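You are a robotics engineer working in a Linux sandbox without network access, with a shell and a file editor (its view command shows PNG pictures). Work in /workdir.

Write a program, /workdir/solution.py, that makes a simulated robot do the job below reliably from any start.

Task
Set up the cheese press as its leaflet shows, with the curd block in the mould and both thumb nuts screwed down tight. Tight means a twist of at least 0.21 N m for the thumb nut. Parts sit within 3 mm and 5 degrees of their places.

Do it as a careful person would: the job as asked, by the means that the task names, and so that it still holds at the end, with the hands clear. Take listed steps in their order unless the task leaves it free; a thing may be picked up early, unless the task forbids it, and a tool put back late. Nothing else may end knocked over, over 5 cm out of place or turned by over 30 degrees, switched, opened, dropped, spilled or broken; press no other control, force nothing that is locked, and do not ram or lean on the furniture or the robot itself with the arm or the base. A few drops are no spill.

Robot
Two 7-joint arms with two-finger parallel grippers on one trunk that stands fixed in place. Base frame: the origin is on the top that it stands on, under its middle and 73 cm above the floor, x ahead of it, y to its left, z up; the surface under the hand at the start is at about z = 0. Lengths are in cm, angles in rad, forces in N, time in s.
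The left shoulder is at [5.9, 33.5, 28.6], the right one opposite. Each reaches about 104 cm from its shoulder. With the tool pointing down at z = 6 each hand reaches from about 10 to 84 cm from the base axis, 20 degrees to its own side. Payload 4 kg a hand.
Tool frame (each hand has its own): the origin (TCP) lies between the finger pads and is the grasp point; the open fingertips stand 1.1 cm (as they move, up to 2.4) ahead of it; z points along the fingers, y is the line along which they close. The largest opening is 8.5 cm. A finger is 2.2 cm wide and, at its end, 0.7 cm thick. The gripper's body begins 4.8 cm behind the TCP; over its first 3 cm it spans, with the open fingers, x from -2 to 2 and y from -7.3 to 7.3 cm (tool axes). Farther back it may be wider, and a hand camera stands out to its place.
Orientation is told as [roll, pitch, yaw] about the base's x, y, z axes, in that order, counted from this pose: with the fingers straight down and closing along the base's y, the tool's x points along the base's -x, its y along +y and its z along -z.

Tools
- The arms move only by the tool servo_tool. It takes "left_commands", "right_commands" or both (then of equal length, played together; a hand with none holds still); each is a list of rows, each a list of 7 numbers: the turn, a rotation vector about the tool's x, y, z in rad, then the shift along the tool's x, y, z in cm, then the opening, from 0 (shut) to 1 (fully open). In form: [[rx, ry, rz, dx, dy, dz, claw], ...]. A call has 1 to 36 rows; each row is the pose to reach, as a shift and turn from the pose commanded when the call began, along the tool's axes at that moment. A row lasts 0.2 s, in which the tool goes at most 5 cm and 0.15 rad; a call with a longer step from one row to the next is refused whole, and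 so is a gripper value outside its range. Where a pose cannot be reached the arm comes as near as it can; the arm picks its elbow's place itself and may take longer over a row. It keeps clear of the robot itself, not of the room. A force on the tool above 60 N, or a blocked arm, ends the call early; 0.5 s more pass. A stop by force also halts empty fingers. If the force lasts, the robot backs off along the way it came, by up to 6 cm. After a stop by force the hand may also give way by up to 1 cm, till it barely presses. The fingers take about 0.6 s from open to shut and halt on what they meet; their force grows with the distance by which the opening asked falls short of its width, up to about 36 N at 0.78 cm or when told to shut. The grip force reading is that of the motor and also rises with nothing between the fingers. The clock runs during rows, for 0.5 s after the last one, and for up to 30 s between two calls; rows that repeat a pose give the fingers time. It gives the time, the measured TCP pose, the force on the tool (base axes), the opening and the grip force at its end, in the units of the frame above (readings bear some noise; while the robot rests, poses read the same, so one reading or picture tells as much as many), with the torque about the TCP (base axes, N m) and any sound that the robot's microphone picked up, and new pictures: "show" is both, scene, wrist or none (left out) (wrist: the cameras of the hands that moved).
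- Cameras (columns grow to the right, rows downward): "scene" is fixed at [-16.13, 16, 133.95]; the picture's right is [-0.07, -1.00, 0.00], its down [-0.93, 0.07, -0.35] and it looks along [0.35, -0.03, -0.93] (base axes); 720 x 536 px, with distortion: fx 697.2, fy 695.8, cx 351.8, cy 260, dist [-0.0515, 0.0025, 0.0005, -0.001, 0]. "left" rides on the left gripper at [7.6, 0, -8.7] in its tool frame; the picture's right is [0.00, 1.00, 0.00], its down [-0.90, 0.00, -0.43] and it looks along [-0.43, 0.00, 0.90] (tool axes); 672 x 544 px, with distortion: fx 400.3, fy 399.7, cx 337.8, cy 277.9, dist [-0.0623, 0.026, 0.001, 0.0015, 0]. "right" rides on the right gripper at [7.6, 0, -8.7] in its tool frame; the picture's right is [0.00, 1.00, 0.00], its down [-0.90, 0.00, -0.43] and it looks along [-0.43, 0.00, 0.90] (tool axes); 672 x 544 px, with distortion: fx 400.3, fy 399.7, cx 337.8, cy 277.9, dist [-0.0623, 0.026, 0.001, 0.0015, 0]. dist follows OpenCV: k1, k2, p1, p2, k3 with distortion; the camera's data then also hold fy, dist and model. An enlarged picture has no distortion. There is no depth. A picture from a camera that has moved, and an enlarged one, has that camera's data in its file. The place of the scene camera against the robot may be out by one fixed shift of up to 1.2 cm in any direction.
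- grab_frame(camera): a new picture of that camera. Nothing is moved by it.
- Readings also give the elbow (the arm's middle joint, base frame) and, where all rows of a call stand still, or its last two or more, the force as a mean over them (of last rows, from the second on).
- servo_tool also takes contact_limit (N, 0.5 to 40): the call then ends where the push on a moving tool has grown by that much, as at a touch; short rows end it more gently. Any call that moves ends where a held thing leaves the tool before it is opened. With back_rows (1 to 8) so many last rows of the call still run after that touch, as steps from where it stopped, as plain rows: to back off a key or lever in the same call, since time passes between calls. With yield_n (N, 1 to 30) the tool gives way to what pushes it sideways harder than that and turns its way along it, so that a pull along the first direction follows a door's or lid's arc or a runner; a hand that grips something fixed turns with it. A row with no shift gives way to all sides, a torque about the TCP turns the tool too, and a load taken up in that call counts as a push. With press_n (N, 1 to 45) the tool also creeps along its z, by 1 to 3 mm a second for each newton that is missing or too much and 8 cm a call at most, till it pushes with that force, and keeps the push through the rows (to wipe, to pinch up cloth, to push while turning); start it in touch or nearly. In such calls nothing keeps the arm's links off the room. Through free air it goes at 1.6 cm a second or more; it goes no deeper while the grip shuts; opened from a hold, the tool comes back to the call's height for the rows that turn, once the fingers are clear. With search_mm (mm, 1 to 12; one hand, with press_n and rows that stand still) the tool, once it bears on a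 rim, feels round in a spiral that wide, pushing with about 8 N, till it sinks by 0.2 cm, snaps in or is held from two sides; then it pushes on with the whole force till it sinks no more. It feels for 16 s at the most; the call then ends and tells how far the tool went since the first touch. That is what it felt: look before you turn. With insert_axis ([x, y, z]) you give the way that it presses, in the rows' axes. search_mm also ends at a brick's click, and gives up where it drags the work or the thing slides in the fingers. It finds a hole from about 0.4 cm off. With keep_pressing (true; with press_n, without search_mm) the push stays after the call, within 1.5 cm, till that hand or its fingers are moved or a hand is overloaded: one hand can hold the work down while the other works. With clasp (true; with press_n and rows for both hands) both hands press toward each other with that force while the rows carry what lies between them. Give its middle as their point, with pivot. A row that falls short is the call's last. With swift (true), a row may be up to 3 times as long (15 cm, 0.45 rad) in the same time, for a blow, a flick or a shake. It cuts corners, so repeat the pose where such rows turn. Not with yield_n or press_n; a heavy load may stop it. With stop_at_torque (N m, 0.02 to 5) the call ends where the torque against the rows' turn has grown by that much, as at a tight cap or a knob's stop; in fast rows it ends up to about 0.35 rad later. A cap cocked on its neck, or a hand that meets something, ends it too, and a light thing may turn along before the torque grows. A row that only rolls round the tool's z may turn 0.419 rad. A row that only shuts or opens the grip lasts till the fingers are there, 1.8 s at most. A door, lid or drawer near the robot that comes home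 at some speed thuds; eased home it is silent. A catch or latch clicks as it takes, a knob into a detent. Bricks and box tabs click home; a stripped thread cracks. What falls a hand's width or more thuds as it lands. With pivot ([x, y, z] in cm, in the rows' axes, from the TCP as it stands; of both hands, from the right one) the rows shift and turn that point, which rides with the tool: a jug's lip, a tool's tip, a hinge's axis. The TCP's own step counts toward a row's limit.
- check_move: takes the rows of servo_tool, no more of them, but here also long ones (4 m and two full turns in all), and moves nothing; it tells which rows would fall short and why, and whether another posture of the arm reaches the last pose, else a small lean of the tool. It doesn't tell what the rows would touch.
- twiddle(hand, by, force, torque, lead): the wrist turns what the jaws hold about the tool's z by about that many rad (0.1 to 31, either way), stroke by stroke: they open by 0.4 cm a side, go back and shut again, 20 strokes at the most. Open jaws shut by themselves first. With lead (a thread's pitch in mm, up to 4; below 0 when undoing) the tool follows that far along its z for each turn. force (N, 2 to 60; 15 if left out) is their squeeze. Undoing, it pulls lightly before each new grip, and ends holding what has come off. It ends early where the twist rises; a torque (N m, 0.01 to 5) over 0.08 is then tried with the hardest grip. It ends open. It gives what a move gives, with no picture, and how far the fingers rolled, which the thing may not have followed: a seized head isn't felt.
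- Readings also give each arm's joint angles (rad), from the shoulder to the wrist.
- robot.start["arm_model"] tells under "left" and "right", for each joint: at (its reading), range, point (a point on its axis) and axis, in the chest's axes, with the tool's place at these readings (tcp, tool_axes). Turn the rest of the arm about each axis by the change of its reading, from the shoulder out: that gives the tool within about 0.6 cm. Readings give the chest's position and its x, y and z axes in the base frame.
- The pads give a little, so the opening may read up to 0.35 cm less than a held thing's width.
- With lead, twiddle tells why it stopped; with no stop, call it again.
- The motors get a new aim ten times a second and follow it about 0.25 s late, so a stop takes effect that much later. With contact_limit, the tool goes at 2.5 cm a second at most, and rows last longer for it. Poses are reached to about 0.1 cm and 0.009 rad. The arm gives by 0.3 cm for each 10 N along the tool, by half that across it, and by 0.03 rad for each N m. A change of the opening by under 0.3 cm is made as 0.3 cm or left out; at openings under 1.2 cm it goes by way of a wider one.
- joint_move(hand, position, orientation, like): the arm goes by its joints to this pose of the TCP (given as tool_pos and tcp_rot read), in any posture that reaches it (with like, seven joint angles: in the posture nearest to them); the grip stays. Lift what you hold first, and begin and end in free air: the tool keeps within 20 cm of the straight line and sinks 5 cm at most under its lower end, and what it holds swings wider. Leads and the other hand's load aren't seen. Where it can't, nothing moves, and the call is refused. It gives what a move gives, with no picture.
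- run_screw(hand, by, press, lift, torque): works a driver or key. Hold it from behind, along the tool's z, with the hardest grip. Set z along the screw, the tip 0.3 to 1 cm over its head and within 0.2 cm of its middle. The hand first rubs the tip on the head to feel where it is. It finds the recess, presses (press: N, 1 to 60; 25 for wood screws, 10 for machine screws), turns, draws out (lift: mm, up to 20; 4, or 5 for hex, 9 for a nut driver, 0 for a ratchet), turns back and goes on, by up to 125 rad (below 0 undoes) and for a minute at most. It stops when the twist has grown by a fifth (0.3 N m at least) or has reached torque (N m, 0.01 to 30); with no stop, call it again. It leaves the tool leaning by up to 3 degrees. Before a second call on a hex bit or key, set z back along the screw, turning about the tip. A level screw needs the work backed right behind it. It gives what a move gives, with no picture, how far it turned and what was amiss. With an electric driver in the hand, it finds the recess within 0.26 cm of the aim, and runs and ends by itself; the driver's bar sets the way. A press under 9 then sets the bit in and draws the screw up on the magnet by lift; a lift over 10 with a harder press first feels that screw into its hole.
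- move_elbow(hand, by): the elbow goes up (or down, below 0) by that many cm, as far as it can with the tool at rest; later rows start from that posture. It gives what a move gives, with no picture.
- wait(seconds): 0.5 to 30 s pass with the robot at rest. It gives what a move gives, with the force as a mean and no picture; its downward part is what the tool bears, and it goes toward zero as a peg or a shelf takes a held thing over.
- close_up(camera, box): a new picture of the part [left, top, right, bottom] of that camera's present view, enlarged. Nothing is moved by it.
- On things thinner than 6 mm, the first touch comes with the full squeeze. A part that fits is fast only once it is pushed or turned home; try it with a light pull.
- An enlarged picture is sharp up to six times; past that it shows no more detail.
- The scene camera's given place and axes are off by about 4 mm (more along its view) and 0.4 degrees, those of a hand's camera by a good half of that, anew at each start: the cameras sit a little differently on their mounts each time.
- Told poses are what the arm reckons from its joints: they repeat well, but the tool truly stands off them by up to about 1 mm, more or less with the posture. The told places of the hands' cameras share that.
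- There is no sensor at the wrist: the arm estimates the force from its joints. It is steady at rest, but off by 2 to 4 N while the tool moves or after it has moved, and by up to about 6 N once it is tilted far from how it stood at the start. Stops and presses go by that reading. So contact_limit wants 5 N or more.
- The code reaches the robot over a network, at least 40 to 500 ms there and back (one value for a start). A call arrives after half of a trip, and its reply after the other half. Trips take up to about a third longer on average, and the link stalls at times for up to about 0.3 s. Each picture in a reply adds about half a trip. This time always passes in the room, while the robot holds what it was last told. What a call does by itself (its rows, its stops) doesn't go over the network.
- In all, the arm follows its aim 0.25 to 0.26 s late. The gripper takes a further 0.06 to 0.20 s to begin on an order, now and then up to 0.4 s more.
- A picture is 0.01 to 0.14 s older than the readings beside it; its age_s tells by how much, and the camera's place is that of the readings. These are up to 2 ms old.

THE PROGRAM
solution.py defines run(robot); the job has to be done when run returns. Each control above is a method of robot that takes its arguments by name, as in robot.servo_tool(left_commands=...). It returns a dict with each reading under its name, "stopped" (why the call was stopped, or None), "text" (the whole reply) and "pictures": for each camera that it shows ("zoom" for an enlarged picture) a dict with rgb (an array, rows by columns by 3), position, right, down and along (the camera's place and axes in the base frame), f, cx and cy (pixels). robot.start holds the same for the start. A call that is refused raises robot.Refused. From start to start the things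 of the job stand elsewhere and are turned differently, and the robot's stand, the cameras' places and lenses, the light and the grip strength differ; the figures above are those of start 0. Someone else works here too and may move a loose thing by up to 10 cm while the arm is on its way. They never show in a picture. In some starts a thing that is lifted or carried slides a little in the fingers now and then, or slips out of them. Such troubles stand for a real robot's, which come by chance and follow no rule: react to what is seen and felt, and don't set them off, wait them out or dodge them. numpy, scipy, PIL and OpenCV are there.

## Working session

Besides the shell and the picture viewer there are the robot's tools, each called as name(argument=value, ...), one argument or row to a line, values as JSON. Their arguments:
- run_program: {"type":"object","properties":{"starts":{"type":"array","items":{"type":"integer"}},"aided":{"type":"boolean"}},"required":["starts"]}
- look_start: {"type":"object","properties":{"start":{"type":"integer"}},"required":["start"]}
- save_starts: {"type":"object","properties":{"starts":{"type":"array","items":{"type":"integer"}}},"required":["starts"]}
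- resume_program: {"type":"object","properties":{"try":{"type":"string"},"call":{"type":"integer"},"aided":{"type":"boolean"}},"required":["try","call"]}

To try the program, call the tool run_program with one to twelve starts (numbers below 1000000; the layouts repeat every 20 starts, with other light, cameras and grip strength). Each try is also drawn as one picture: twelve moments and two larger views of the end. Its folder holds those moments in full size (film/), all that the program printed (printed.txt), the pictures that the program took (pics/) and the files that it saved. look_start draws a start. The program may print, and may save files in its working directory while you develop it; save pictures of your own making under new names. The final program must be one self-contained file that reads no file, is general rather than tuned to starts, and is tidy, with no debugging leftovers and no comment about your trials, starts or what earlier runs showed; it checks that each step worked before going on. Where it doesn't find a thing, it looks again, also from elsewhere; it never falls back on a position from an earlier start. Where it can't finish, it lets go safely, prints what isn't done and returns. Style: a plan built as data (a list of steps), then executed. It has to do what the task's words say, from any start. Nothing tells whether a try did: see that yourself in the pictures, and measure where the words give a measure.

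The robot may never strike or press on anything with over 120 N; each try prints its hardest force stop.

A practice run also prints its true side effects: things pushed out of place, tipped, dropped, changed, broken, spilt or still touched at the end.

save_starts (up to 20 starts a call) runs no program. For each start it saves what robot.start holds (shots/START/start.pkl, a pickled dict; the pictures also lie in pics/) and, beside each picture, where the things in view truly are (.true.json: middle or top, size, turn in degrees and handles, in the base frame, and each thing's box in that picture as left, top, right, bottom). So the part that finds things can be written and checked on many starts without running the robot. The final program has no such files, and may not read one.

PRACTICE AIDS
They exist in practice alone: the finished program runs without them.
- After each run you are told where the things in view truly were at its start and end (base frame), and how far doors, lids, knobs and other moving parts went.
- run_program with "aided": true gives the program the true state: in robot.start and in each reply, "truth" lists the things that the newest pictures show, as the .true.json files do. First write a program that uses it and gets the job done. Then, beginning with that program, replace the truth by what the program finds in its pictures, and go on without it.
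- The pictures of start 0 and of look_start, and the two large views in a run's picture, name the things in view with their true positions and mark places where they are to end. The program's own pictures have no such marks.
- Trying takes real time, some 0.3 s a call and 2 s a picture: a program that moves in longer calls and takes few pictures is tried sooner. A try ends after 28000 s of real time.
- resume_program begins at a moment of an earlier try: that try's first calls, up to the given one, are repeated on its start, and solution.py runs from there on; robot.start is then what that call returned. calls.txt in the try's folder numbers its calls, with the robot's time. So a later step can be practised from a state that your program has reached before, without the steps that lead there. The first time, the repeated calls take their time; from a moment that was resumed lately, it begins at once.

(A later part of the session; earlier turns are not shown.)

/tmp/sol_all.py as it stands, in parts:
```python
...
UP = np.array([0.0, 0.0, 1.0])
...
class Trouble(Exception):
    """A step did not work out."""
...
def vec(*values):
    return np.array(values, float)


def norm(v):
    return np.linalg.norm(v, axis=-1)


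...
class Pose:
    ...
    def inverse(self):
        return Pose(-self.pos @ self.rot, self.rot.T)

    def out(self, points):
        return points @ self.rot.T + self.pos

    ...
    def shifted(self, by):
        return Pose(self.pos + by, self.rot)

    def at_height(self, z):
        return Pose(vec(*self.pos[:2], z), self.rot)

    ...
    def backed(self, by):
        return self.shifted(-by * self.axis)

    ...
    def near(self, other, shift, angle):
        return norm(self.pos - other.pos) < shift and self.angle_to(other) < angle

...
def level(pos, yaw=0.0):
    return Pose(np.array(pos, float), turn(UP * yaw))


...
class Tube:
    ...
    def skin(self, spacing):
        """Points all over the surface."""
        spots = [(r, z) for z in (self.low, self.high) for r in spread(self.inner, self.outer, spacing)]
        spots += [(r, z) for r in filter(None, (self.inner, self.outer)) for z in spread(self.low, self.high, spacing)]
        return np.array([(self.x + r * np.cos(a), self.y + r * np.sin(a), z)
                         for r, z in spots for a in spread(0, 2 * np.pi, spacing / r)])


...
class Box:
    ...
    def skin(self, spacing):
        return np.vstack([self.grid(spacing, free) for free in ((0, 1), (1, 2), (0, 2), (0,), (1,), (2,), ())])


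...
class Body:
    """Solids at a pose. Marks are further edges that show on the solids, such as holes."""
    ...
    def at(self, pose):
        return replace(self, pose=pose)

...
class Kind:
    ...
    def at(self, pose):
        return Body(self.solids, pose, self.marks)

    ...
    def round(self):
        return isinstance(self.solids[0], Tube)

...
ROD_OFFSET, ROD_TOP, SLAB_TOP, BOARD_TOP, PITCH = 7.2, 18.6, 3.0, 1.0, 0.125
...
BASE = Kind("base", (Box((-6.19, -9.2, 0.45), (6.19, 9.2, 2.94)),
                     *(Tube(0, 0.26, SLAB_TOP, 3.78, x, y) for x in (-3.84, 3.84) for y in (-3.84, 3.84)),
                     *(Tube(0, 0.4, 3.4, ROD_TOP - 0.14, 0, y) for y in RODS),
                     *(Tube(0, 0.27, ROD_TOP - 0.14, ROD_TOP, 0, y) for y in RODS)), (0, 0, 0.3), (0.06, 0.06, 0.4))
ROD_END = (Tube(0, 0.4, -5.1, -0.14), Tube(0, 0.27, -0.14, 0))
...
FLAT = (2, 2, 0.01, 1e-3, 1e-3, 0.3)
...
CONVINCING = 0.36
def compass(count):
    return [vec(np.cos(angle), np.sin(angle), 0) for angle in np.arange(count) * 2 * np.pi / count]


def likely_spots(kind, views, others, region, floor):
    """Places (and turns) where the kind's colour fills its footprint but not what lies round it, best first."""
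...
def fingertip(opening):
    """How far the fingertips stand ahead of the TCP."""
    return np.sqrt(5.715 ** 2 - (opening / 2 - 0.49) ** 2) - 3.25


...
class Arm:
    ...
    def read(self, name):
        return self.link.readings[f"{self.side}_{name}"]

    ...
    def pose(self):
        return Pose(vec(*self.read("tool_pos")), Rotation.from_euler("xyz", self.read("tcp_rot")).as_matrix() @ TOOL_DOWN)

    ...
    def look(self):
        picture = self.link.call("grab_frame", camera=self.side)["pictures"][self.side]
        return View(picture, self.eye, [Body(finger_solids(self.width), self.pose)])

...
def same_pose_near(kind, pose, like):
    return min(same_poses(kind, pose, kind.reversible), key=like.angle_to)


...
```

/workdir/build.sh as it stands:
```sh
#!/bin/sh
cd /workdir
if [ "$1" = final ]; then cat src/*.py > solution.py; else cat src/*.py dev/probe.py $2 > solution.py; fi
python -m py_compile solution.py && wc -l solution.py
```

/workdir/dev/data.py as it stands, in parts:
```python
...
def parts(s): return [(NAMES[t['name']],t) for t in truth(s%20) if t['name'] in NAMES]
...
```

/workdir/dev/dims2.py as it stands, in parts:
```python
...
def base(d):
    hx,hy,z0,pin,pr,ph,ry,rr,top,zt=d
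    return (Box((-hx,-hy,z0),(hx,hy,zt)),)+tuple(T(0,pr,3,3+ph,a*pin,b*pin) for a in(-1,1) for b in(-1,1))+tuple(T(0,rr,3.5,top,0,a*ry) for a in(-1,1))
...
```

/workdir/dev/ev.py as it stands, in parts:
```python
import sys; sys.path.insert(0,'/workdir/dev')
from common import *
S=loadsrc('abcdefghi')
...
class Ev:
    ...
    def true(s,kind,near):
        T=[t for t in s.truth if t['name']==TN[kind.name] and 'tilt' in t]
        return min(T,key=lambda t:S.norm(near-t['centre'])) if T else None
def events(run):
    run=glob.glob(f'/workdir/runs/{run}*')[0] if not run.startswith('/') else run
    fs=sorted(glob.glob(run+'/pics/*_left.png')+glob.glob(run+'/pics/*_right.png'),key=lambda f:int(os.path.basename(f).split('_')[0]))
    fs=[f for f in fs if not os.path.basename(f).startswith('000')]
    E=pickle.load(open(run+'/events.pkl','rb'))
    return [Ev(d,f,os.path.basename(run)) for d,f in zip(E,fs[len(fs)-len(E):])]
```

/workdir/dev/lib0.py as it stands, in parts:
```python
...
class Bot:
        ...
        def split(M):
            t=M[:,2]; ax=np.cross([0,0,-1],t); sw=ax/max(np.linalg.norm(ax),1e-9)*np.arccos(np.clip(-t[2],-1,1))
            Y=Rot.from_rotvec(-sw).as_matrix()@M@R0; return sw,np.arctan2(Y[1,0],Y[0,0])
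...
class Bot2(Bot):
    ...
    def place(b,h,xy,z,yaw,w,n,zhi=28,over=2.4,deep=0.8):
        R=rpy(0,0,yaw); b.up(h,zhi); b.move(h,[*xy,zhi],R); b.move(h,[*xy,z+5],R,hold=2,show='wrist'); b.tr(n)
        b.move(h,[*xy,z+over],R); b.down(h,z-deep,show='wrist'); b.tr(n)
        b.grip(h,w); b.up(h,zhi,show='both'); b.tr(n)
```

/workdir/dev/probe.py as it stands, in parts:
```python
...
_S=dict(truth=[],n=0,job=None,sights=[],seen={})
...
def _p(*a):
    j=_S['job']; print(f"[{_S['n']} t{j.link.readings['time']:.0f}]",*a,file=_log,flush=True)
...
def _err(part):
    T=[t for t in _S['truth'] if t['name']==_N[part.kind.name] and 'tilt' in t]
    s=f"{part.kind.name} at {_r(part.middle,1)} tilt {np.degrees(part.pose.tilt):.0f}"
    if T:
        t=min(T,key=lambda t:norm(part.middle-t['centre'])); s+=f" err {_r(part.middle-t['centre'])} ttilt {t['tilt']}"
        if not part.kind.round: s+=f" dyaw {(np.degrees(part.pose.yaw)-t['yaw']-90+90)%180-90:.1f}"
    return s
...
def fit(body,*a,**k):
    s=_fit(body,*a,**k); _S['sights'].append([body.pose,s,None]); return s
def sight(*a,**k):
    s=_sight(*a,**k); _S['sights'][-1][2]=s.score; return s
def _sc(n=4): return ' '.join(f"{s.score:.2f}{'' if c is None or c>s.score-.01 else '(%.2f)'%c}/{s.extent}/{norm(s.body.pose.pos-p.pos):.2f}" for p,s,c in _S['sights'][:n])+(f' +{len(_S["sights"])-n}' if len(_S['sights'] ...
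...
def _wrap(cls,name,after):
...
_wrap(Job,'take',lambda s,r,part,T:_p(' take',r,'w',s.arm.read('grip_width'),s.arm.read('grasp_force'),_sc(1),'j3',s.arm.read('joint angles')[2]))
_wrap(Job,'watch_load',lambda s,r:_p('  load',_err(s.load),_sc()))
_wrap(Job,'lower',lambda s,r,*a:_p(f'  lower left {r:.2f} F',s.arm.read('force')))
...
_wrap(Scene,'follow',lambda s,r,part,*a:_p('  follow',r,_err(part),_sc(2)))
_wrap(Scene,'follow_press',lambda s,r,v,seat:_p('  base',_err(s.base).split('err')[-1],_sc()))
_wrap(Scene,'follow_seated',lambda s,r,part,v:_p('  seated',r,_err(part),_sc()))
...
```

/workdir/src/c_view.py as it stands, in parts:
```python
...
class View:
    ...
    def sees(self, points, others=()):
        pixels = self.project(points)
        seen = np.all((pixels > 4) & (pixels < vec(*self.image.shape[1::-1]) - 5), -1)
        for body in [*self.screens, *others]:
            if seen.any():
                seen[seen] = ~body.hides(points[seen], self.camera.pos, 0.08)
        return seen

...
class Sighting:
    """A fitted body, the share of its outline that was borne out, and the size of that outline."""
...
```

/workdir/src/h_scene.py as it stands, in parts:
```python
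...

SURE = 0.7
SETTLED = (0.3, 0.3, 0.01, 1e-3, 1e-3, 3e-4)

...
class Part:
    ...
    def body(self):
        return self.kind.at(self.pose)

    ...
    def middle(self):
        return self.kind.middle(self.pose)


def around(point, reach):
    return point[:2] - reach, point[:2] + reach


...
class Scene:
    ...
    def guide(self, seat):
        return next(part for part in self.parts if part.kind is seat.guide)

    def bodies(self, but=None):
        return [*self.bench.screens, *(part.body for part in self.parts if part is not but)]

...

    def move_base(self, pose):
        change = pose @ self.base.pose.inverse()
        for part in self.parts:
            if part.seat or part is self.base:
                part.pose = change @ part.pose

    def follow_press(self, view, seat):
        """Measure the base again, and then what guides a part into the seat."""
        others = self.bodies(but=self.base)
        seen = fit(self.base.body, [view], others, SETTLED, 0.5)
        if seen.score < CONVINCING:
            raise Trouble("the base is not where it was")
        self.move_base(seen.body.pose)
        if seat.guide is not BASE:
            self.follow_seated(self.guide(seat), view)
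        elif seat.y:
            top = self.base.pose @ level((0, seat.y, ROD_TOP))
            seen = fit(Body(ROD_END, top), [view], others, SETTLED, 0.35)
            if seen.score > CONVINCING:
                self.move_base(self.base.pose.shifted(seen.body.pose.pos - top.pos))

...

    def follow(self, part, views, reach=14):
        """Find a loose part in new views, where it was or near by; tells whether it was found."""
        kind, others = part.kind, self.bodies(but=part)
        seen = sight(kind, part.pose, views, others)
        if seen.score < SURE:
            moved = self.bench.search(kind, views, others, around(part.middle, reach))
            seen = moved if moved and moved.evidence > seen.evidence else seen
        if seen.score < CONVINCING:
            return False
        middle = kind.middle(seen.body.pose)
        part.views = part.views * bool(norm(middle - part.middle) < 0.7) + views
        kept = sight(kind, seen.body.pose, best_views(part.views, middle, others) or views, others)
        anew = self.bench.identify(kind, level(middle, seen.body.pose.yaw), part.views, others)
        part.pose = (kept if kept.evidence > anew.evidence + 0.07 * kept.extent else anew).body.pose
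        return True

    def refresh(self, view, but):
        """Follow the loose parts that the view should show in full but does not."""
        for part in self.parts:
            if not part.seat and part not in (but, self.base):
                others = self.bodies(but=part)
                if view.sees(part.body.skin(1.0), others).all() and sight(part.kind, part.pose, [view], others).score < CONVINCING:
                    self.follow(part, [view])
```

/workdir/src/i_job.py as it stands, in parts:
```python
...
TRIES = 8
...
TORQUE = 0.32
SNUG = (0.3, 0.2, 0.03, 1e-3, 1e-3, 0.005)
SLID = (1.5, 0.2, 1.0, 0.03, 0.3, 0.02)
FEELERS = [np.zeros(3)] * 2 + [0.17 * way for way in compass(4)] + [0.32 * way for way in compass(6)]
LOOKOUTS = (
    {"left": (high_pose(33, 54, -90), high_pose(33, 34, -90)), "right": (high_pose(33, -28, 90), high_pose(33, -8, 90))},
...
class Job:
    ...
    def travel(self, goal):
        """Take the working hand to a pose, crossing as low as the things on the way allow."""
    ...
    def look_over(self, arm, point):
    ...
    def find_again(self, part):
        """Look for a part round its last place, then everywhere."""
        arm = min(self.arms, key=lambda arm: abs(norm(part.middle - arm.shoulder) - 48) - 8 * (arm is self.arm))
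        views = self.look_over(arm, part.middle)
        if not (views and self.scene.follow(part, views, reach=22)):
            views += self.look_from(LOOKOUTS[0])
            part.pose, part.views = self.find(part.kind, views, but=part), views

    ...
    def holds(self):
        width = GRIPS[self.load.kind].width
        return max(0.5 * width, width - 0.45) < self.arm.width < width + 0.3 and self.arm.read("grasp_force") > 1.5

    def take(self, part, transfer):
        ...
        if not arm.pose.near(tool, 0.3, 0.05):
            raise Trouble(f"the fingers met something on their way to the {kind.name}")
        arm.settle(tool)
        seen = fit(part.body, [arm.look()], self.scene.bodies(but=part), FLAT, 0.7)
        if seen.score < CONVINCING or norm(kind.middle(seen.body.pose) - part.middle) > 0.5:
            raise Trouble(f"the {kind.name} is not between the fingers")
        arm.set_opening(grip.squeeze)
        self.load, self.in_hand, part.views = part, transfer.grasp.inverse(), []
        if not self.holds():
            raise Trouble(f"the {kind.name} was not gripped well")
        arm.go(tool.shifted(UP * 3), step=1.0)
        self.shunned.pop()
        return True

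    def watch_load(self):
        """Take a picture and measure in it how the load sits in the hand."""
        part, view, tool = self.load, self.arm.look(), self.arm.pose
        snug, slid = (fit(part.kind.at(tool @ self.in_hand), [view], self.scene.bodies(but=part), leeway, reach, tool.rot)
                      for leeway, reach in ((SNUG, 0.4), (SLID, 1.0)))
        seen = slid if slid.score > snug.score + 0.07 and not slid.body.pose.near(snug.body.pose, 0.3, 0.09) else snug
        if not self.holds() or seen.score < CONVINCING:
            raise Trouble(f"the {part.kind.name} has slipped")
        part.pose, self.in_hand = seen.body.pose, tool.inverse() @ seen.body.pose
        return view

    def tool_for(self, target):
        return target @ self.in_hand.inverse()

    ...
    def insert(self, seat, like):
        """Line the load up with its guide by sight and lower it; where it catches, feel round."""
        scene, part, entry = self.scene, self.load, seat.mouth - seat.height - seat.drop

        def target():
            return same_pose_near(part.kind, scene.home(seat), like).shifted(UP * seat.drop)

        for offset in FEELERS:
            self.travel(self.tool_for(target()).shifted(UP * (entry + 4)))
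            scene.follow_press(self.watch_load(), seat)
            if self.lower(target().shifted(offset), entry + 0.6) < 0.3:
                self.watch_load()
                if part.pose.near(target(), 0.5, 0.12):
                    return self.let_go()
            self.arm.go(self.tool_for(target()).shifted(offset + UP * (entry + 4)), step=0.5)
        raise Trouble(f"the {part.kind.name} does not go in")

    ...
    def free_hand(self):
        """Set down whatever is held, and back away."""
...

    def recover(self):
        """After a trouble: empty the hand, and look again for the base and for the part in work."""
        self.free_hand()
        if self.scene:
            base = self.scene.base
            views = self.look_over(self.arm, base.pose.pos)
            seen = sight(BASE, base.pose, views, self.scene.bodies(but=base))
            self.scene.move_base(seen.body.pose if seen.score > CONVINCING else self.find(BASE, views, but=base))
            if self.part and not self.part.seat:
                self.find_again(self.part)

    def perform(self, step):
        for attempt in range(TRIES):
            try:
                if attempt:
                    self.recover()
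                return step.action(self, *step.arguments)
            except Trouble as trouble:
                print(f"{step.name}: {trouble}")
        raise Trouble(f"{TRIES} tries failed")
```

```bash
cd /workdir && cat > dev/sub.py <<'E'
def sub(f,a,b):
    f='/workdir/src/'+f; s=open(f).read(); assert s.count(a)==1,(f,s.count(a),a); open(f,'w').write(s.replace(a,b))
def between(f,a,b,new):
    f='/workdir/src/'+f; s=open(f).read(); i=s.index(a); j=s.index(b,i) if b else len(s); open(f,'w').write(s[:i]+new+s[j:])
E
python - <<'E'
import sys; sys.path.insert(0,'/workdir/dev')
from sub import *
between('h_scene.py','    def follow_press(','    def follow(self','''    def fit_base(self, pose, views, leeway):
        """The best of several fits of the base, begun round about a pose."""
        change = pose @ self.base.pose.inverse()
        others = [part.body.at(change @ part.pose) if part.seat else part.body for part in self.parts[1:]]
        return max((fit(BASE.at(pose.shifted(by)), views, others + self.bench.screens, leeway, 0.45)
                    for by in [0 * UP, *(0.2 * way for way in compass(4))]), key=lambda seen: seen.score)

    def find_base(self, views):
        """Find the base, with all that sits on it, at or near its last place."""
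        last = self.base.pose
        seen = self.fit_base(last, views, FLAT)
        spots = likely_spots(BASE, views, self.bench.screens, around(last.pos, 26), self.bench.floor)
        for spot in islice(spots, 3 * (seen.score < SURE)):
            rough = fit(BASE.at(same_pose_near(BASE, spot.at_height(last.pos[2]), last)), views, [], FLAT, 1.5)
            if rough.body.pose.near(last, 15, 1):
                seen = max(seen, self.fit_base(rough.body.pose, views, FLAT), key=lambda seen: seen.score)
        if seen.score < CLEAR:
            raise Trouble("the base was not found again")
        self.move_base(seen.body.pose)

    def follow_press(self, view, seat):
        """Measure the base again, and then what guides a part into the seat."""
        seen = self.fit_base(self.base.pose, [view], SETTLED)
        if seen.score < CONVINCING or not seen.body.pose.near(self.base.pose, 0.5, 0.1):
            raise Trouble("the base is not where it was")
        self.move_base(seen.body.pose)
        if seat.guide is not BASE:
            self.follow_seated(self.guide(seat), view)
        elif seat.y:
            top = self.base.pose @ level((0, seat.y, ROD_TOP))
            seen = fit(Body(ROD_END, top), [view], self.bodies(but=self.base), SETTLED, 0.15)
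            if seen.score > CLEAR and seen.body.pose.near(top, 0.15, 0.1):
                self.move_base(self.base.pose.shifted(seen.body.pose.pos - top.pos))

    def follow_seated(self, part, view):
        """Measure a part in the press again; tells whether the view bears it out."""
        seen = sight(part.kind, part.pose, [view], self.bodies(but=part), SETTLED, 0.3)
        if seen.score > CONVINCING:
            part.pose = seen.body.pose
        return seen.score > CONVINCING

''')
sub('h_scene.py','SURE = 0.7\n','CLEAR, SURE = 0.5, 0.7\n')
sub('h_scene.py','''        seen = sight(kind, part.pose, views, others)
        if seen.score < SURE:''','''        seen = fit(part.body, views, others, FLAT, 0.7)
        if seen.score < SURE or norm(seen.body.pose.pos - part.pose.pos) > 0.4:
            seen = sight(kind, part.pose, views, others)''')
sub('h_scene.py','''                if view.sees(part.body.skin(1.0), others).all() and sight(part.kind, part.pose, [view], others).score < CONVINCING:''','''                if view.sees(part.body.skin(1.0), others).all() and fit(part.body, [view], others, FLAT, 0.5).score < CLEAR:''')
sub('i_job.py','''SNUG = (0.3, 0.2, 0.03, 1e-3, 1e-3, 0.005)
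SLID = (1.5, 0.2, 1.0, 0.03, 0.3, 0.02)
FEELERS = [np.zeros(3)] * 2 + [0.17 * way for way in compass(4)] + [0.32 * way for way in compass(6)]
''','''GRIPPED = ((0.3, 0.2, 0.02, 1e-3, 1e-3, 0.005), 0.4)
STEADY = ((0.03, 0.1, 0.2, 1e-3, 1e-3, 0.005), 0.4)
SLID = ((0.04, 0.1, 1.0, 0.02, 0.3, 0.02), 1.0)
FEELERS = [vec(x, y, 0) for x, y in ((0, 0), (0.15, 0), (-0.15, 0), (0, 0.15), (0, -0.15), (0.33, 0), (-0.33, 0))]
''')
between('i_job.py','    def watch_load(','    def tool_for','''    def pads(self):
        """A level frame between the finger pads, with y the way they close."""
        tool = self.arm.pose
        return level(tool.backed(0.7 - fingertip(self.arm.width)).pos, np.arctan2(-tool.rot[0, 1], tool.rot[1, 1]))

    def watch_load(self, freedoms=(STEADY, SLID)):
        """Take a picture and measure in it how the load sits in the hand, by the least freedom that explains it."""
        part, view, tool = self.load, self.arm.look(), self.arm.pose
        fits = [fit(part.kind.at(tool @ self.in_hand), [view], self.scene.bodies(but=part), *freedom, self.pads())
                for freedom in freedoms]
        seen = fits[np.argmax([seen.score - 0.08 * rank for rank, seen in enumerate(fits)])]
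        if not self.holds() or seen.score < CONVINCING:
            raise Trouble(f"the {part.kind.name} is not well in the hand")
        part.pose, self.in_hand = seen.body.pose, tool.inverse() @ seen.body.pose
        return view

''')
sub('i_job.py','''        if not self.holds():
            raise Trouble(f"the {kind.name} was not gripped well")
''','''        self.watch_load([GRIPPED])
''')
sub('i_job.py','''        for offset in FEELERS:
            self.travel(self.tool_for(target()).shifted(UP * (entry + 4)))
''','''        for feeler in FEELERS:
            self.travel(self.tool_for(target()).shifted(UP * (entry + 4)))
            offset = self.pads().rot @ feeler
''')
between('i_job.py','    def recover(',None,'''    def recover(self):
        """After a trouble: empty the hand, and look again for the base and for the part in work."""
        self.free_hand()
        if self.scene:
            self.scene.find_base(self.look_over(self.arm, self.scene.base.pose.pos))
            if self.part and not self.part.seat:
                self.find_again(self.part)

    def perform(self, step):
        for attempt in range(TRIES):
            try:
                if attempt:
                    self.recover()
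                return step.action(self, *step.arguments)
            except Trouble as trouble:
                print(f"{step.name}: {trouble}")
        raise Trouble(f"{TRIES} tries failed")

    def give_up(self):
        for action in (self.free_hand, self.park):
            try:
                action()
            except Trouble as trouble:
                print(f"While standing clear: {trouble}")
''')
sub('j_run.py','''        except Trouble as trouble:
''','''        except Trouble as trouble:
            job.give_up()
''')
E
sed -i "s/_wrap(Job,'watch_load',lambda s,r:/_wrap(Job,'watch_load',lambda s,r,*a:/" dev/probe.py
cat >> dev/probe.py <<'E'
_wrap(Scene,'find_base',lambda s,r,v:_p(' BASE again',_err(s.base),_sc(1)))
E
python - <<'E'
s=open('/workdir/dev/probe.py').read()
s=s.replace("_wrap(Scene,'follow_press',lambda s,r,v,seat:_p('  base',_err(s.base).split('err')[-1],_sc()))","_wrap(Scene,'follow_press',lambda s,r,v,seat:_p('  base',_err(s.base).split('err')[-1],'%.2f'%max(x[1].score for x in _S['sights'][:5]),(_S['sights'].__delitem__(slice(5)),_sc())[1]))")
open('/workdir/dev/probe.py','w').write(s)
E
./build.sh
```

```text
1555 solution.py
```

run_program(
  starts=[0,19],
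  aided=true,
)

```text
start 0: the program crashed; ended at 1215 s after 549 calls; force stops 0; side effects: none; picture: runs/023_start0/film.png
truly, at the start (base frame, cm): whey dish middle [46.8, 36.3, 1.9], turned 77.0 degrees; draining stand middle [25.3, 31.6, 2.2], turned 148.0 degrees; cheese mould middle [45.5, -1.5, 3.8], turned -90.0 degrees; curd block middle [40.2, -13.9, 3.0], turned -169.0 degrees; mould lid middle [36.5, -1.5, 2.4], turned -90.0 degrees; pressing block middle [57.5, -15.8, 1.9], turned -104.0 degrees; cross bar middle [25.5, 14.0, 3.0], turned -90.0 degrees; spacer collar middle [13.6, -1.1, 0.6], turned 30.0 degrees; spacer collar middle [29.5, -6.5, 1.6], turned -90.0 degrees; thumb nut middle [17.3, -6.8, 0.8], turned 125.0 degrees; thumb nut middle [18.9, -13.8, 0.8], turned 45.0 degrees; cheese press leaflet middle [64.5, 14.0, 13.3], turned -90.0 degrees; cheese press base middle [40.5, 14.0, 10.3], turned -90.0 degrees; blue work board middle [37.0, 14.0, 1.1], turned -90.0 degrees; lid middle [66.5, 56.0, 16.7], turned -90.0 degrees; teal t-shirt middle [38.8, -31.1, 3.2], its own corners (two of the hem, then the upper outer ends) [[30.9, -31.5, 0.1], [38.1, -30.7, 0.1], [43.7, -40.9, 0.1], [33.3, -23.4, 0.1]], the middle of its top edge [47.2, -33.3, 0.5], 20% lying open
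truly, at the end (base frame, cm): whey dish middle [40.7, 13.9, 4.9], turned 29.0 degrees; draining stand middle [40.7, 13.9, 5.6], turned 28.0 degrees; cheese mould middle [40.6, 14.0, 7.7], turned -75.0 degrees; mould lid middle [40.6, 14.1, 10.3], turned -60.0 degrees; pressing block middle [40.5, 14.1, 12.5], turned -34.0 degrees; cross bar middle [40.5, 14.0, 15.3], turned -90.0 degrees; spacer collar middle [40.5, 21.1, 16.7], turned 48.0 degrees; spacer collar middle [40.5, 6.7, 16.7], turned -56.0 degrees; thumb nut middle [40.5, 6.8, 18.8], turned 109.0 degrees; thumb nut middle [31.1, 33.7, 1.8], turned 59.0 degrees; red napkin middle [36.5, 64.8, 1.7], its own corners [[34.4, 75.2, 0.1], [27.2, 63.5, 0.5], [35.6, 50.4, 2.6], [46.7, 70.4, 0.1]], 35% lying open; cheese press base middle [40.5, 14.0, 10.3], turned -90.0 degrees; blue work board middle [37.0, 14.0, 1.1], turned -90.0 degrees; teal t-shirt middle [38.8, -31.1, 3.2], its own corners (two of the hem, then the upper outer ends) [[30.9, -31.5, 0.1], [38.1, -30.7, 0.1], [43.7, -40.9, 0.1], [33.3, -23.4, 0.1]], the middle of its top edge [47.2, -33.3, 0.5], 20% lying open; lid middle [66.5, 56.0, 16.7], turned -90.0 degrees; glass storage jar middle [66.5, 56.0, 8.2], turned -90.0 degrees
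pressing block over the lid's knob: the pressing block is not well in the hand
thumb nut onto a rod: the base is not where it was
thumb nut onto a rod: the base is not where it was
thumb nut onto a rod: the base is not where it was
thumb nut onto a rod: the base is not where it was
thumb nut onto a rod: the base is not where it was
thumb nut onto a rod: the base is not where it was
Traceback (most recent call last):
  File "solution.py", line 1475, in run
    job.perform(step)
    ~~~~~~~~~~~^^^^^^
  File "solution.py", line 1428, in perform
    self.recover()
    ~~~~~~~~~~~~^^
  File "solution.py", line 1420, in recover
    self.scene.find_base(self.look_over(self.arm, self.scene.base.pose.pos))
    ~~~~~~~~~~~~~~~~~~~~^^^^^^^^^^^^^^^^^^^^^^^^^^^^^^^^^^^^^^^^^^^^^^^^^^^^
  File "solution.py", line 1528, in g
    try: r=f(self,*a,**k)
           ~^^^^^^^^^^^^^
  File "solution.py", line 1016, in find_base
    seen = self.fit_base(last, views, FLAT)
  File "solution.py", line 1010, in fit_base
    return max((fit(BASE.at(pose.shifted(by)), views, others + self.bench.screens, leeway, 0.45)
  File "solution.py", line 1010, in <genexpr>
    return max((fit(BASE.at(pose.shifted(by)), views, others + self.bench.screens, leeway, 0.45)
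                ~~~^^^^^^^^^^^^^^^^^^^^^^^^^^^^^^^^^^^^^^^^^^^^^^^^^^^^^^^^^^^^^^^^^^^^^^^^^^^^^
  File "solution.py", line 1510, in fit
    s=_fit(body,*a,**k); _S['sights'].append([body.pose,s,None]); return s
  File "solution.py", line 362, in fit
    weights = np.concatenate([e.weights for e in edges])
ValueError: need at least one array to concatenate

start 19: the program ran to its end; ended at 1778 s after 725 calls; force stops 0; side effects: none; picture: runs/023_start19/film.png
truly, at the start (base frame, cm): whey dish middle [43.5, 21.7, 1.9], turned -57.0 degrees; draining stand middle [22.4, 22.9, 2.2], turned 149.0 degrees; cheese mould middle [48.6, -11.3, 3.8], turned -96.0 degrees; curd block middle [47.6, -22.6, 3.0], turned -74.0 degrees; mould lid middle [36.5, -11.5, 2.4], turned -90.0 degrees; pressing block middle [39.0, -22.4, 3.0], turned -36.0 degrees; cross bar middle [25.5, 4.0, 3.0], turned -90.0 degrees; spacer collar middle [21.3, -9.5, 1.6], turned -14.0 degrees; spacer collar middle [31.6, -17.8, 1.6], turned 168.0 degrees; thumb nut middle [15.5, -17.2, 0.8], turned 98.0 degrees; thumb nut middle [15.9, -27.2, 0.8], turned -149.0 degrees; cheese press base middle [40.5, 4.0, 10.3], turned -90.0 degrees; cheese press leaflet middle [64.5, 4.0, 13.3], turned -90.0 degrees; blue work board middle [37.0, 4.0, 1.1], turned -90.0 degrees; lid middle [66.5, -38.0, 16.7], turned -90.0 degrees; teal t-shirt middle [38.8, -41.0, 3.2], its own corners (two of the hem, then the upper outer ends) [[30.9, -41.5, 0.1], [38.1, -40.7, 0.1], [43.7, -50.9, 0.1], [33.3, -33.4, 0.1]], the middle of its top edge [47.2, -43.3, 0.5], 20% lying open
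truly, at the end (base frame, cm): whey dish middle [40.6, 4.0, 4.9], turned -39.0 degrees; draining stand middle [40.6, 4.0, 5.6], turned 109.0 degrees; cheese mould middle [40.6, 4.0, 7.7], turned -81.0 degrees; mould lid middle [40.6, 4.0, 10.3], turned -60.0 degrees; pressing block middle [40.6, 3.9, 12.5], turned -6.0 degrees; cross bar middle [40.5, 4.0, 15.3], turned -90.0 degrees; spacer collar middle [40.5, -3.2, 16.7], turned -21.0 degrees; spacer collar middle [31.5, 32.3, 2.1], turned 44.0 degrees; thumb nut middle [15.5, -17.2, 0.8], turned 98.0 degrees; thumb nut middle [15.9, -27.2, 0.8], turned -149.0 degrees; teal t-shirt middle [38.8, -41.0, 3.2], its own corners (two of the hem, then the upper outer ends) [[30.9, -41.5, 0.1], [38.1, -40.7, 0.1], [43.7, -50.9, 0.1], [33.3, -33.4, 0.1]], the middle of its top edge [47.2, -43.3, 0.5], 20% lying open; red napkin middle [36.5, 54.8, 1.7], its own corners [[34.4, 65.2, 0.1], [27.1, 53.6, 0.5], [35.6, 40.4, 2.6], [46.7, 60.4, 0.1]], 35% lying open; lid middle [66.5, -38.0, 16.7], turned -90.0 degrees; lid middle [66.5, 61.0, 16.7], turned -90.0 degrees; lid middle [66.5, 46.0, 16.7], turned -90.0 degrees
collar onto a rod: the collar is not in its place
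collar onto a rod: the base is not where it was
collar onto a rod: the right hand was stopped: stopped in row 10 (right hand): the held thing left the tool; the commanded pose is now the measured one
collar onto a rod: the base is not where it was
collar onto a rod: the base is not where it was
collar onto a rod: the base is not where it was
collar onto a rod: the collar could not be brought to its place
collar onto a rod: the collar could not be brought to its place
Stopped, as 8 tries failed. Not done: collar onto a rod; thumb nut onto a rod; thumb nut onto a rod; run a thumb nut down; run a thumb nut down; tighten both thumb nuts; take the hands clear.
```

```bash
cd /workdir; cat > dev/lg.sh <<'E'
#!/bin/sh
# lg.sh run from to : compact log
awk -v a=${2:-0} -v b=${3:-99999} '{n=substr($1,2)+0; if(n>=a&&n<=b) print}' /workdir/runs/$1*/log.txt | sed -e 's/ ttilt 0//; s/ tilt 0//; s/ dyaw -\?0.0//; s/, /,/g; s/stopped in row/row/; s/the force on the tool changed by as much as was asked.* F/F/' | cut -c1-${4:-170}
E
chmod +x dev/lg.sh; dev/lg.sh 023_start0 120 175 | grep -v "base \[\|seated"; echo; dev/lg.sh 023_start0 260 345 | grep -v seated; echo; dev/lg.sh 023_start19 190 330
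```

```text
[122 t295]   follow True lid at [36.4,-1.6,2.4] err [-0.11,-0.07,-0.01] 0.80/159/0.06 0.69/429/0.01 +2
[127 t303]   load lid at [36.4,-1.6,2.4] err [-0.12,-0.09,-0.02] 0.79/150/0.02
[128 t305]  take True w 1.97 35.4 0.76/213/0.01 j3 -0.312
[131 t310]   load lid at [40.6,13.9,15.8] err [-0.09,-0.11,-0.11] 0.72/152/0.04 0.75/151/0.03
[131 t310]   base  [0.01,-0.07,-7.84] 0.83 
[134 t318]   lower left 0.03 F [0.3,2.9,-0.4]
[135 t318]   load lid at [40.6,13.9,10.4] err [-0.03,-0.16,-0.04] 0.72/66/0.01 0.62/74/0.39
[138 t322]   base  [-0.04,-0.08,-7.84] 0.90 
[138 t322]  confirm lid at [40.6,14.0,10.3] err [-0.04,-0.11,-0.02] off [0.0,0.06,-0.0]
[138 t322] CHOOSE pressing block right cost 3.5 yaw -15>-180 lean 36>54 to [40.5,14.0,10.5] direct
[141 t331]   follow True pressing block at [57.6,-15.9,1.9] tilt 90 err [0.07,-0.06,0.0] ttilt 91 0.55/175/0.22 0.55/175/0.22 +102
[141 t331]  take False w 5.57 0.1  j3 -0.543
[141 t331] CHOOSE pressing block right cost 1.8 yaw 167>-135 lean 0>0 to [41.5,-15.7,2.9] RELAY
[144 t356]   follow True pressing block at [57.4,-15.8,1.9] tilt 90 err [-0.08,-0.03,0.01] ttilt 91 0.81/178/0.18 0.60/371/0.04 +19
[150 t367]   load pressing block at [57.4,-15.8,1.9] tilt 90 err [-0.06,0.01,0.03] ttilt 91 0.75/173/0.05
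[151 t369]  take True w 3.77 36.1 0.74/286/0.03 j3 -0.244
[154 t374]   load pressing block at [43.0,-14.2,5.9] tilt 90 err [-0.08,-0.03,0.01] ttilt 91 0.69/177/0.07 0.73/177/0.04
[157 t380]   lower left 0.03 F [1.8,1.7,-0.6]
[159 t383] CHOOSE pressing block right cost 1.9 yaw -135>-180 lean 35>54 to [40.5,14.0,10.5] direct
[162 t388]   follow True pressing block at [42.9,-14.3,2.9] tilt 90 err [-0.09,-0.06,0.0] ttilt 91 0.72/182/0.05 0.72/182/0.00 +19
[168 t398] TROUBLE in watch_load the pressing block is not well in the hand 0.35/129/0.27
[171 t401]   load pressing block at [43.0,-14.2,6.0] tilt 91 err [-0.04,0.01,0.09] ttilt 91 0.59/136/0.08 0.83/137/0.14
[174 t407]   lower left -0.01 F [-0.8,1.7,2.2]

[261 t596]   follow True collar at [13.6,-1.0,0.6] err [-0.04,0.11,-0.01] 0.92/62/0.10 0.87/173/0.03 +2
[267 t603]   load collar at [13.5,-0.9,0.6] err [-0.07,0.07,-0.0] 0.80/56/0.07
[268 t604]  take True w 2.33 35.9 0.75/100/0.11 +1 j3 -0.721
[271 t610]   load collar at [40.5,21.2,24.1] err [-0.19,0.11,0.01] 0.85/59/0.05 0.80/59/0.06
[271 t610]   base  [-0.08,0.05,-7.83] dyaw -0.2 0.79 0.74/62/0.03
[275 t622]   lower left -0.01 F [2.7,-2.3,-0.8]
[276 t622]   load collar at [40.4,21.2,16.9] err [-0.12,0.13,-0.05] 0.75/48/0.03 0.82/48/0.04
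[279 t627]   base  [-0.11,0.05,-7.83] dyaw -0.2 0.77 0.75/50/0.06
[279 t627]  confirm collar at [40.4,21.2,16.7] err [-0.08,0.12,-0.01] off [0.01,-0.05,-0.0]
[279 t627] CHOOSE thumb nut left cost 1.3 yaw 165>150 lean 0>0 to [40.4,6.9,18.1] direct
[282 t634]   follow True thumb nut at [17.2,-6.8,0.7] err [-0.06,0.04,-0.05] 0.77/84/0.07 0.75/228/0.02 +3
[288 t641]   load thumb nut at [17.2,-6.7,0.8] err [-0.07,0.01,-0.0] ttilt 1 0.78/85/0.06
[289 t643]  take True w 3.17 35.6 0.80/89/0.08 +1 j3 -0.552
[292 t648]   load thumb nut at [40.4,6.8,24.4] err [0.02,0.03,0.13] ttilt 1 0.83/77/0.04 0.88/74/0.07
[292 t648]   base  [-0.01,0.04,-7.83] dyaw -0.2 0.73 0.81/52/0.01
[295 t656]   STOP servo_tool row 22 (left hand): F [1.3,-2.8,-3.4]
[295 t656]   lower left -0.01 F [1.3,-2.8,-3.4]
[296 t656]   load thumb nut at [40.5,6.9,18.8] err [0.02,0.07,0.02] 0.78/73/0.05 0.73/67/0.07
[299 t660]   base  [-0.01,0.08,-7.82] dyaw -0.2 0.82 1.00/23/0.08
[299 t660]  confirm thumb nut at [40.5,6.9,19.0] err [0.04,0.06,0.15] off [0.08,0.05,-0.0]
[299 t660] CHOOSE thumb nut left cost 2.1 yaw 180>150 lean 0>0 to [40.5,21.4,18.2] direct
[301 t666]   follow True thumb nut at [18.8,-13.8,0.7] err [-0.09,0.04,-0.05] 0.71/86/0.04 0.74/230/0.01 +9
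[307 t674]   load thumb nut at [18.9,-13.7,0.8] tilt 1 err [-0.03,0.02,-0.01] ttilt 1 0.68/82/0.12
[308 t675]  take True w 3.12 36.2 0.82/121/0.04 j3 -0.522
[311 t681]   load thumb nut at [40.5,21.3,24.6] err [-0.01,0.05,0.09] ttilt 1 0.70/85/0.11 0.76/85/0.09
[311 t681]   base  [-0.05,0.41,-7.79] dyaw -0.2 0.55 0.36/52/0.33
[314 t688]   STOP servo_tool row 12 (left hand): F [2.3,-1.1,-1.5]
[314 t688]   lower left 1.15 F [2.3,-1.1,-1.5]
[318 t692]   load thumb nut at [40.4,21.9,24.8] err [0.02,0.05,0.07] ttilt 1 0.77/78/0.04 0.80/77/0.06
[318 t692] TROUBLE in follow_press the base is not where it was 0.32/258/0.16 0.33/258/0.35 0.34/256/0.17 0.33/255/0.08 +1
[321 t699]   load thumb nut at [30.9,-6.3,4.7] tilt 2 err [-0.01,0.07,0.06] ttilt 2 0.74/78/0.07 0.83/77/0.12
[324 t704]   lower left 0.06 F [1.9,-1.3,-0.4]
[327 t709]  hand freed
[338 t733]  BASE again base at [40.5,14.1,2.5] err [-0.04,0.05,-7.75] dyaw 0.1 0.19/735/0.54 +22

[191 t418]   load collar at [21.2,-9.6,1.6] err [-0.15,-0.12,-0.13] ttilt 2 0.78/58/0.35
[192 t419]  take True w 2.28 24.7 0.86/59/0.13 +2 j3 -0.901
[195 t424]   load collar at [40.6,-3.1,24.2] err [-0.24,-0.06,-0.16] ttilt 2 0.79/58/0.01 0.81/58/0.07
[195 t424]   base  [0.08,0.18,-7.77] 0.65 0.74/62/0.02
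[198 t430]   STOP servo_tool row 13 (right hand): F [0.8,1.9,-0.9]
[198 t430]   lower left 3.09 F [0.8,1.9,-0.9]
[202 t435]   load collar at [40.6,-3.2,24.2] err [-0.19,-0.07,-0.1] ttilt 1 0.91/54/0.06 0.84/55/0.07
[202 t435]   base  [0.1,0.14,-7.77] 0.65 0.74/62/0.01
[206 t447]   lower left 0.08 F [1.5,0.0,-0.4]
[207 t447]   load collar at [40.4,-3.2,17.0] tilt 2 err [-0.15,-0.11,-0.17] ttilt 1 0.79/34/0.05 0.92/36/0.07
[210 t451]   base  [0.11,0.16,-7.78] 0.67 0.75/49/0.05
[210 t451]   seated True collar at [40.6,-3.1,16.7] err [0.06,0.11,0.02] 0.74/34/0.01
[210 t451]  confirm collar at [40.6,-3.1,16.7] err [0.06,0.11,0.02] off [0.01,0.0,-0.0]
[210 t451] CHOOSE collar right cost 3.0 yaw -135>135 lean 14>14 to [40.6,11.3,16.4] direct
[213 t458]   follow True collar at [31.7,-17.7,1.6] err [0.05,0.09,-0.01] 0.97/62/0.09 0.83/185/0.02 +2
[219 t465]   load collar at [31.5,-17.8,1.5] err [-0.11,0.01,-0.05] 0.84/63/0.20
[220 t466]  take True w 2.32 25.2 0.88/99/0.08 j3 -0.841
[223 t473]   load collar at [40.5,11.3,24.3] err [-0.08,0.19,-0.05] ttilt 2 0.76/64/0.04 0.77/64/0.06
[223 t473]   base  [0.13,0.13,-7.77] 0.77 0.76/62/0.00
[226 t479]   STOP servo_tool row 14 (right hand): F [-1.7,0.2,-1.7]
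[226 t479]   lower left 2.89 F [-1.7,0.2,-1.7]
[230 t484]   load collar at [40.5,11.3,24.3] tilt 1 err [-0.15,0.17,-0.12] ttilt 2 0.78/66/0.02 0.79/66/0.04
[230 t484]   base  [0.12,0.1,-7.77] 0.79 0.77/62/0.01
[234 t496]   lower left -0.05 F [-1.1,1.2,-1.3]
[235 t496]   load collar at [40.4,11.3,16.9] tilt 1 err [-0.09,0.19,-0.07] ttilt 1 0.80/49/0.01 0.83/48/0.02
[238 t500]   base  [0.13,0.13,-7.78] 0.65 0.69/49/0.01
[238 t500]   seated True collar at [40.6,11.3,16.7] tilt 4 err [-0.01,0.08,0.03] 0.74/35/0.03
[238 t500] TROUBLE in confirm the collar is not in its place 
[239 t502]  hand freed
[248 t518]  BASE again base at [40.6,4.1,2.5] tilt 6 err [0.05,0.09,-7.78] dyaw 0.1 0.67/683/0.04 +22
[259 t545]   follow True collar at [40.6,11.2,16.7] tilt 4 err [-0.03,0.04,0.03] 0.80/100/0.04 0.81/100/0.00 +18
[259 t545]  found again collar at [40.6,11.2,16.7] tilt 4 err [-0.03,0.04,0.03]
[259 t545] CHOOSE collar right cost 3.1 yaw -142>-148 lean 4>6 to [40.5,11.3,16.3] direct
[265 t570]   follow True collar at [40.6,11.2,16.7] tilt 4 err [-0.03,0.04,0.03] 0.70/33/0.02 0.70/33/0.02 +55
[271 t579]   load collar at [40.6,11.4,16.8] tilt 4 err [0.0,0.05,0.1] 0.72/44/0.05
[272 t580]  take True w 2.23 24.9 0.69/56/0.02 j3 -0.588
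[275 t583]   load collar at [40.5,11.2,24.2] tilt 5 err [0.01,0.09,0.14] ttilt 1 0.64/51/0.07 0.53/76/0.75
[275 t583] TROUBLE in follow_press the base is not where it was 0.88/142/0.06 0.87/143/0.15 0.87/143/0.18 0.87/141/0.25 +1
[276 t587]   STOP servo_tool row 10 (right hand): the held thing left the tool; the commanded pose is now th F [1.3,0.3,-1.9]
[276 t587] TROUBLE in free_hand the right hand was stopped: row 10 (right hand): the held thing left the tool; the commanded pose is now the measured one 
[278 t590]  hand freed
[287 t608]  BASE again base at [40.5,4.1,2.5] tilt 10 err [0.03,0.11,-7.8] dyaw 0.2 0.81/359/0.02 +4
[296 t629]   follow True collar at [27.4,24.4,1.6] err [0.01,0.11,-0.01] 0.88/137/0.28 0.88/137/0.00 +2
[296 t629]  found again collar at [27.4,24.4,1.6] err [0.01,0.11,-0.01]
[296 t629] CHOOSE collar right cost 3.1 yaw -105>-136 lean 0>10 to [40.5,11.3,16.1] direct
[299 t636]   follow True collar at [27.4,24.4,1.6] err [-0.0,0.08,-0.01] 0.89/64/0.07 0.84/202/0.04 +2
[305 t643]   load collar at [27.3,24.2,1.6] err [-0.05,0.04,-0.08] 0.72/57/0.10
[306 t644]  take True w 2.37 24.7 0.79/102/0.12 j3 -0.578
[309 t649]   load collar at [40.4,11.3,24.2] tilt 10 err [0.01,0.08,0.13] ttilt 10 0.80/55/0.11 0.84/55/0.15
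[309 t649] TROUBLE in follow_press the base is not where it was 0.72/93/0.12 0.78/93/0.10 0.76/93/0.18 0.67/92/0.30 +1
[312 t655]   load collar at [27.5,24.2,4.5] tilt 1 err [0.01,0.02,0.01] 0.79/58/0.05 0.88/60/0.04
[315 t660]   lower left 0.03 F [0.1,-0.6,-0.9]
[318 t665]  hand freed
[327 t683]  BASE again base at [40.5,4.1,2.5] tilt 17 err [0.02,0.12,-7.84] dyaw 0.2 0.77/314/0.02 +4
```

```bash
cd /workdir && python - <<'E'
import sys; sys.path.insert(0,'/workdir/dev')
from sub import *
between('h_scene.py','    def move_base(','    def fit_base','''    def move_base(self, pose):
        pose = level((*pose.pos[:2], BOARD_TOP), pose.yaw)
        for part in self.parts:
            if part.seat:
                part.pose = pose @ self.base.pose.inverse() @ part.pose
        self.base.pose = pose

''')
sub('c_view.py','''        weights = np.concatenate([e.weights for e in edges])
        if len(weights) < 12:
            return Sighting(body)
''','''        if sum(len(e.weights) for e in edges) < 12:
            return Sighting(body)
        weights = np.concatenate([e.weights for e in edges])
''')
E
cat > /tmp/a.py <<'E'
import sys; sys.path.insert(0,'/workdir/dev')
from ev import *
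from collections import defaultdict
R=defaultdict(list)
for run in ('023_start0','023_start19'):
  E=events(run)
  for p,e in zip(E,E[1:]):
    if e.by=='watch_load' and p.by=='take' and e.call-p.call<3 and e.call<330:
        k=e.load.kind; t=e.true(k,e.load.middle)
        if not t: continue
        pads=S.level(e.tool.backed(0.7-S.fingertip(e.w)).pos,np.arctan2(-e.tool.rot[0,1],e.tool.rot[1,1]))
        out=[]
        f=lambda pose:((k.middle(pose)-t['centre'])@pads.rot).round(2).tolist()
        out.append(f'nom {f(e.load.pose)}')
        for lee in ((0.3,0.2,0.02,1e-3,1e-3,0.005),(0.3,0.2,1e-3,1e-4,1e-4,0.005)):
            s=S.fit(e.load.body,[e.view],e.scene.bodies(but=e.load),lee,0.4,pads); out.append(f'{s.score:.2f} {f(s.body.pose)}')
        s=S.fit(e.load.body,[p.view],e.scene.bodies(but=e.load),lee,0.4,pads); 
        t=p.true(k,e.load.middle); out.append(f'pre {s.score:.2f} {f(s.body.pose)}')
        print(run[9:],e.call,k.name[:6],e.side[0],' | '.join(out))
E
python /tmp/a.py
```

```text
0 45 whey d l nom [-0.07, -0.01, -0.05] | 0.65 [0.14, -0.1, -0.04] | 0.65 [0.14, -0.09, -0.05] | pre 0.71 [0.11, -0.05, -0.05]
0 67 draini r nom [0.02, 0.03, 0.07] | 0.56 [0.01, 0.04, 0.04] | 0.53 [0.0, 0.04, 0.07] | pre 0.57 [0.04, 0.02, 0.07]
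0 87 mould r nom [0.06, 0.06, 0.03] | 0.58 [0.04, 0.02, 0.02] | 0.57 [0.03, 0.02, 0.03] | pre 0.61 [0.03, 0.01, 0.03]
0 109 curd b r nom [0.1, -0.02, 0.03] | 0.74 [0.1, -0.02, 0.01] | 0.72 [0.09, -0.02, 0.03] | pre 0.85 [0.09, -0.0, 0.03]
0 127 lid r nom [0.12, 0.07, -0.02] | 0.79 [0.14, 0.05, -0.02] | 0.79 [0.14, 0.05, -0.02] | pre 0.79 [0.14, 0.03, -0.02]
0 150 pressi r nom [0.11, 0.03, 0.03] | 0.75 [0.06, 0.0, 0.03] | 0.74 [0.06, 0.0, 0.03] | pre 0.76 [0.07, 0.02, 0.03]
0 168 pressi r nom [0.04, -0.05, -0.07] | 0.35 [0.3, -0.13, -0.06] | 0.34 [0.3, -0.14, -0.07] | pre 0.43 [0.38, 0.04, -0.07]
0 204 pressi r nom [0.11, 0.03, 0.05] | 0.57 [-0.0, 0.01, 0.04] | 0.54 [-0.02, 0.01, 0.05] | pre 0.61 [-0.05, 0.04, 0.05]
0 223 cross  r nom [0.0, -0.04, 0.01] | 0.84 [0.07, -0.04, 0.02] | 0.91 [0.01, -0.03, 0.01] | pre 0.93 [0.0, -0.01, 0.01]
0 246 collar l nom [0.09, 0.01, -0.02] | 0.66 [0.15, 0.03, -0.02] | 0.61 [0.15, 0.02, -0.02] | pre 0.85 [0.09, -0.01, -0.02]
0 267 collar l nom [0.03, 0.0, -0.0] | 0.80 [0.1, -0.02, -0.0] | 0.81 [0.1, -0.02, -0.0] | pre 0.82 [0.11, -0.05, -0.0]
0 288 thumb  l nom [0.07, 0.06, -0.0] | 0.78 [0.07, 0.0, -0.0] | 0.78 [0.07, 0.01, -0.0] | pre 0.83 [0.01, -0.04, -0.0]
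0 307 thumb  l nom [0.12, 0.06, -0.01] | 0.68 [0.03, -0.02, -0.01] | 0.68 [0.03, -0.02, -0.01] | pre 0.85 [0.02, -0.04, -0.01]
19 46 whey d l nom [-0.06, 0.13, -0.02] | 0.66 [-0.09, 0.07, -0.02] | 0.66 [-0.09, 0.07, -0.02] | pre 0.67 [-0.03, 0.05, -0.02]
19 68 draini r nom [-0.06, -0.03, 0.08] | 0.51 [-0.05, -0.05, 0.04] | 0.45 [-0.05, -0.05, 0.08] | pre 0.45 [-0.03, -0.07, 0.08]
19 88 mould r nom [-0.07, 0.0, -0.05] | 0.57 [-0.05, -0.03, -0.05] | 0.57 [-0.05, -0.03, -0.05] | pre 0.57 [-0.04, -0.05, -0.05]
19 108 curd b r nom [-0.09, -0.04, 0.04] | 0.79 [-0.01, -0.06, 0.02] | 0.78 [-0.02, -0.06, 0.04] | pre 0.85 [-0.05, -0.05, 0.04]
19 128 lid r nom [-0.1, -0.05, 0.06] | 0.75 [-0.0, -0.05, 0.06] | 0.75 [-0.0, -0.05, 0.06] | pre 0.68 [-0.02, -0.06, 0.06]
19 148 pressi r nom [-0.11, -0.03, 0.02] | 0.68 [-0.01, -0.06, 0.01] | 0.68 [-0.01, -0.06, 0.02] | pre 0.77 [-0.05, -0.05, 0.02]
19 168 cross  r nom [-0.12, 0.04, 0.08] | 0.91 [-0.04, 0.02, 0.08] | 0.91 [-0.04, 0.02, 0.08] | pre 0.94 [-0.05, -0.0, 0.08]
19 191 collar r nom [-0.17, 0.02, -0.13] | 0.78 [0.18, -0.07, -0.13] | 0.76 [0.18, -0.07, -0.13] | pre 0.90 [0.02, -0.05, -0.03]
19 219 collar r nom [-0.13, -0.05, -0.05] | 0.84 [0.07, -0.09, -0.05] | 0.85 [0.07, -0.09, -0.05] | pre 0.88 [0.02, -0.05, -0.05]
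19 271 collar r nom [0.0, -0.01, 0.1] | 0.72 [-0.03, -0.04, 0.1] | 0.72 [-0.03, -0.04, 0.1] | pre 0.80 [-0.02, -0.05, 0.1]
19 305 collar r nom [-0.12, -0.04, -0.08] | 0.72 [-0.02, -0.06, -0.08] | 0.72 [-0.02, -0.06, -0.08] | pre 0.78 [0.02, -0.08, 0.02]
```

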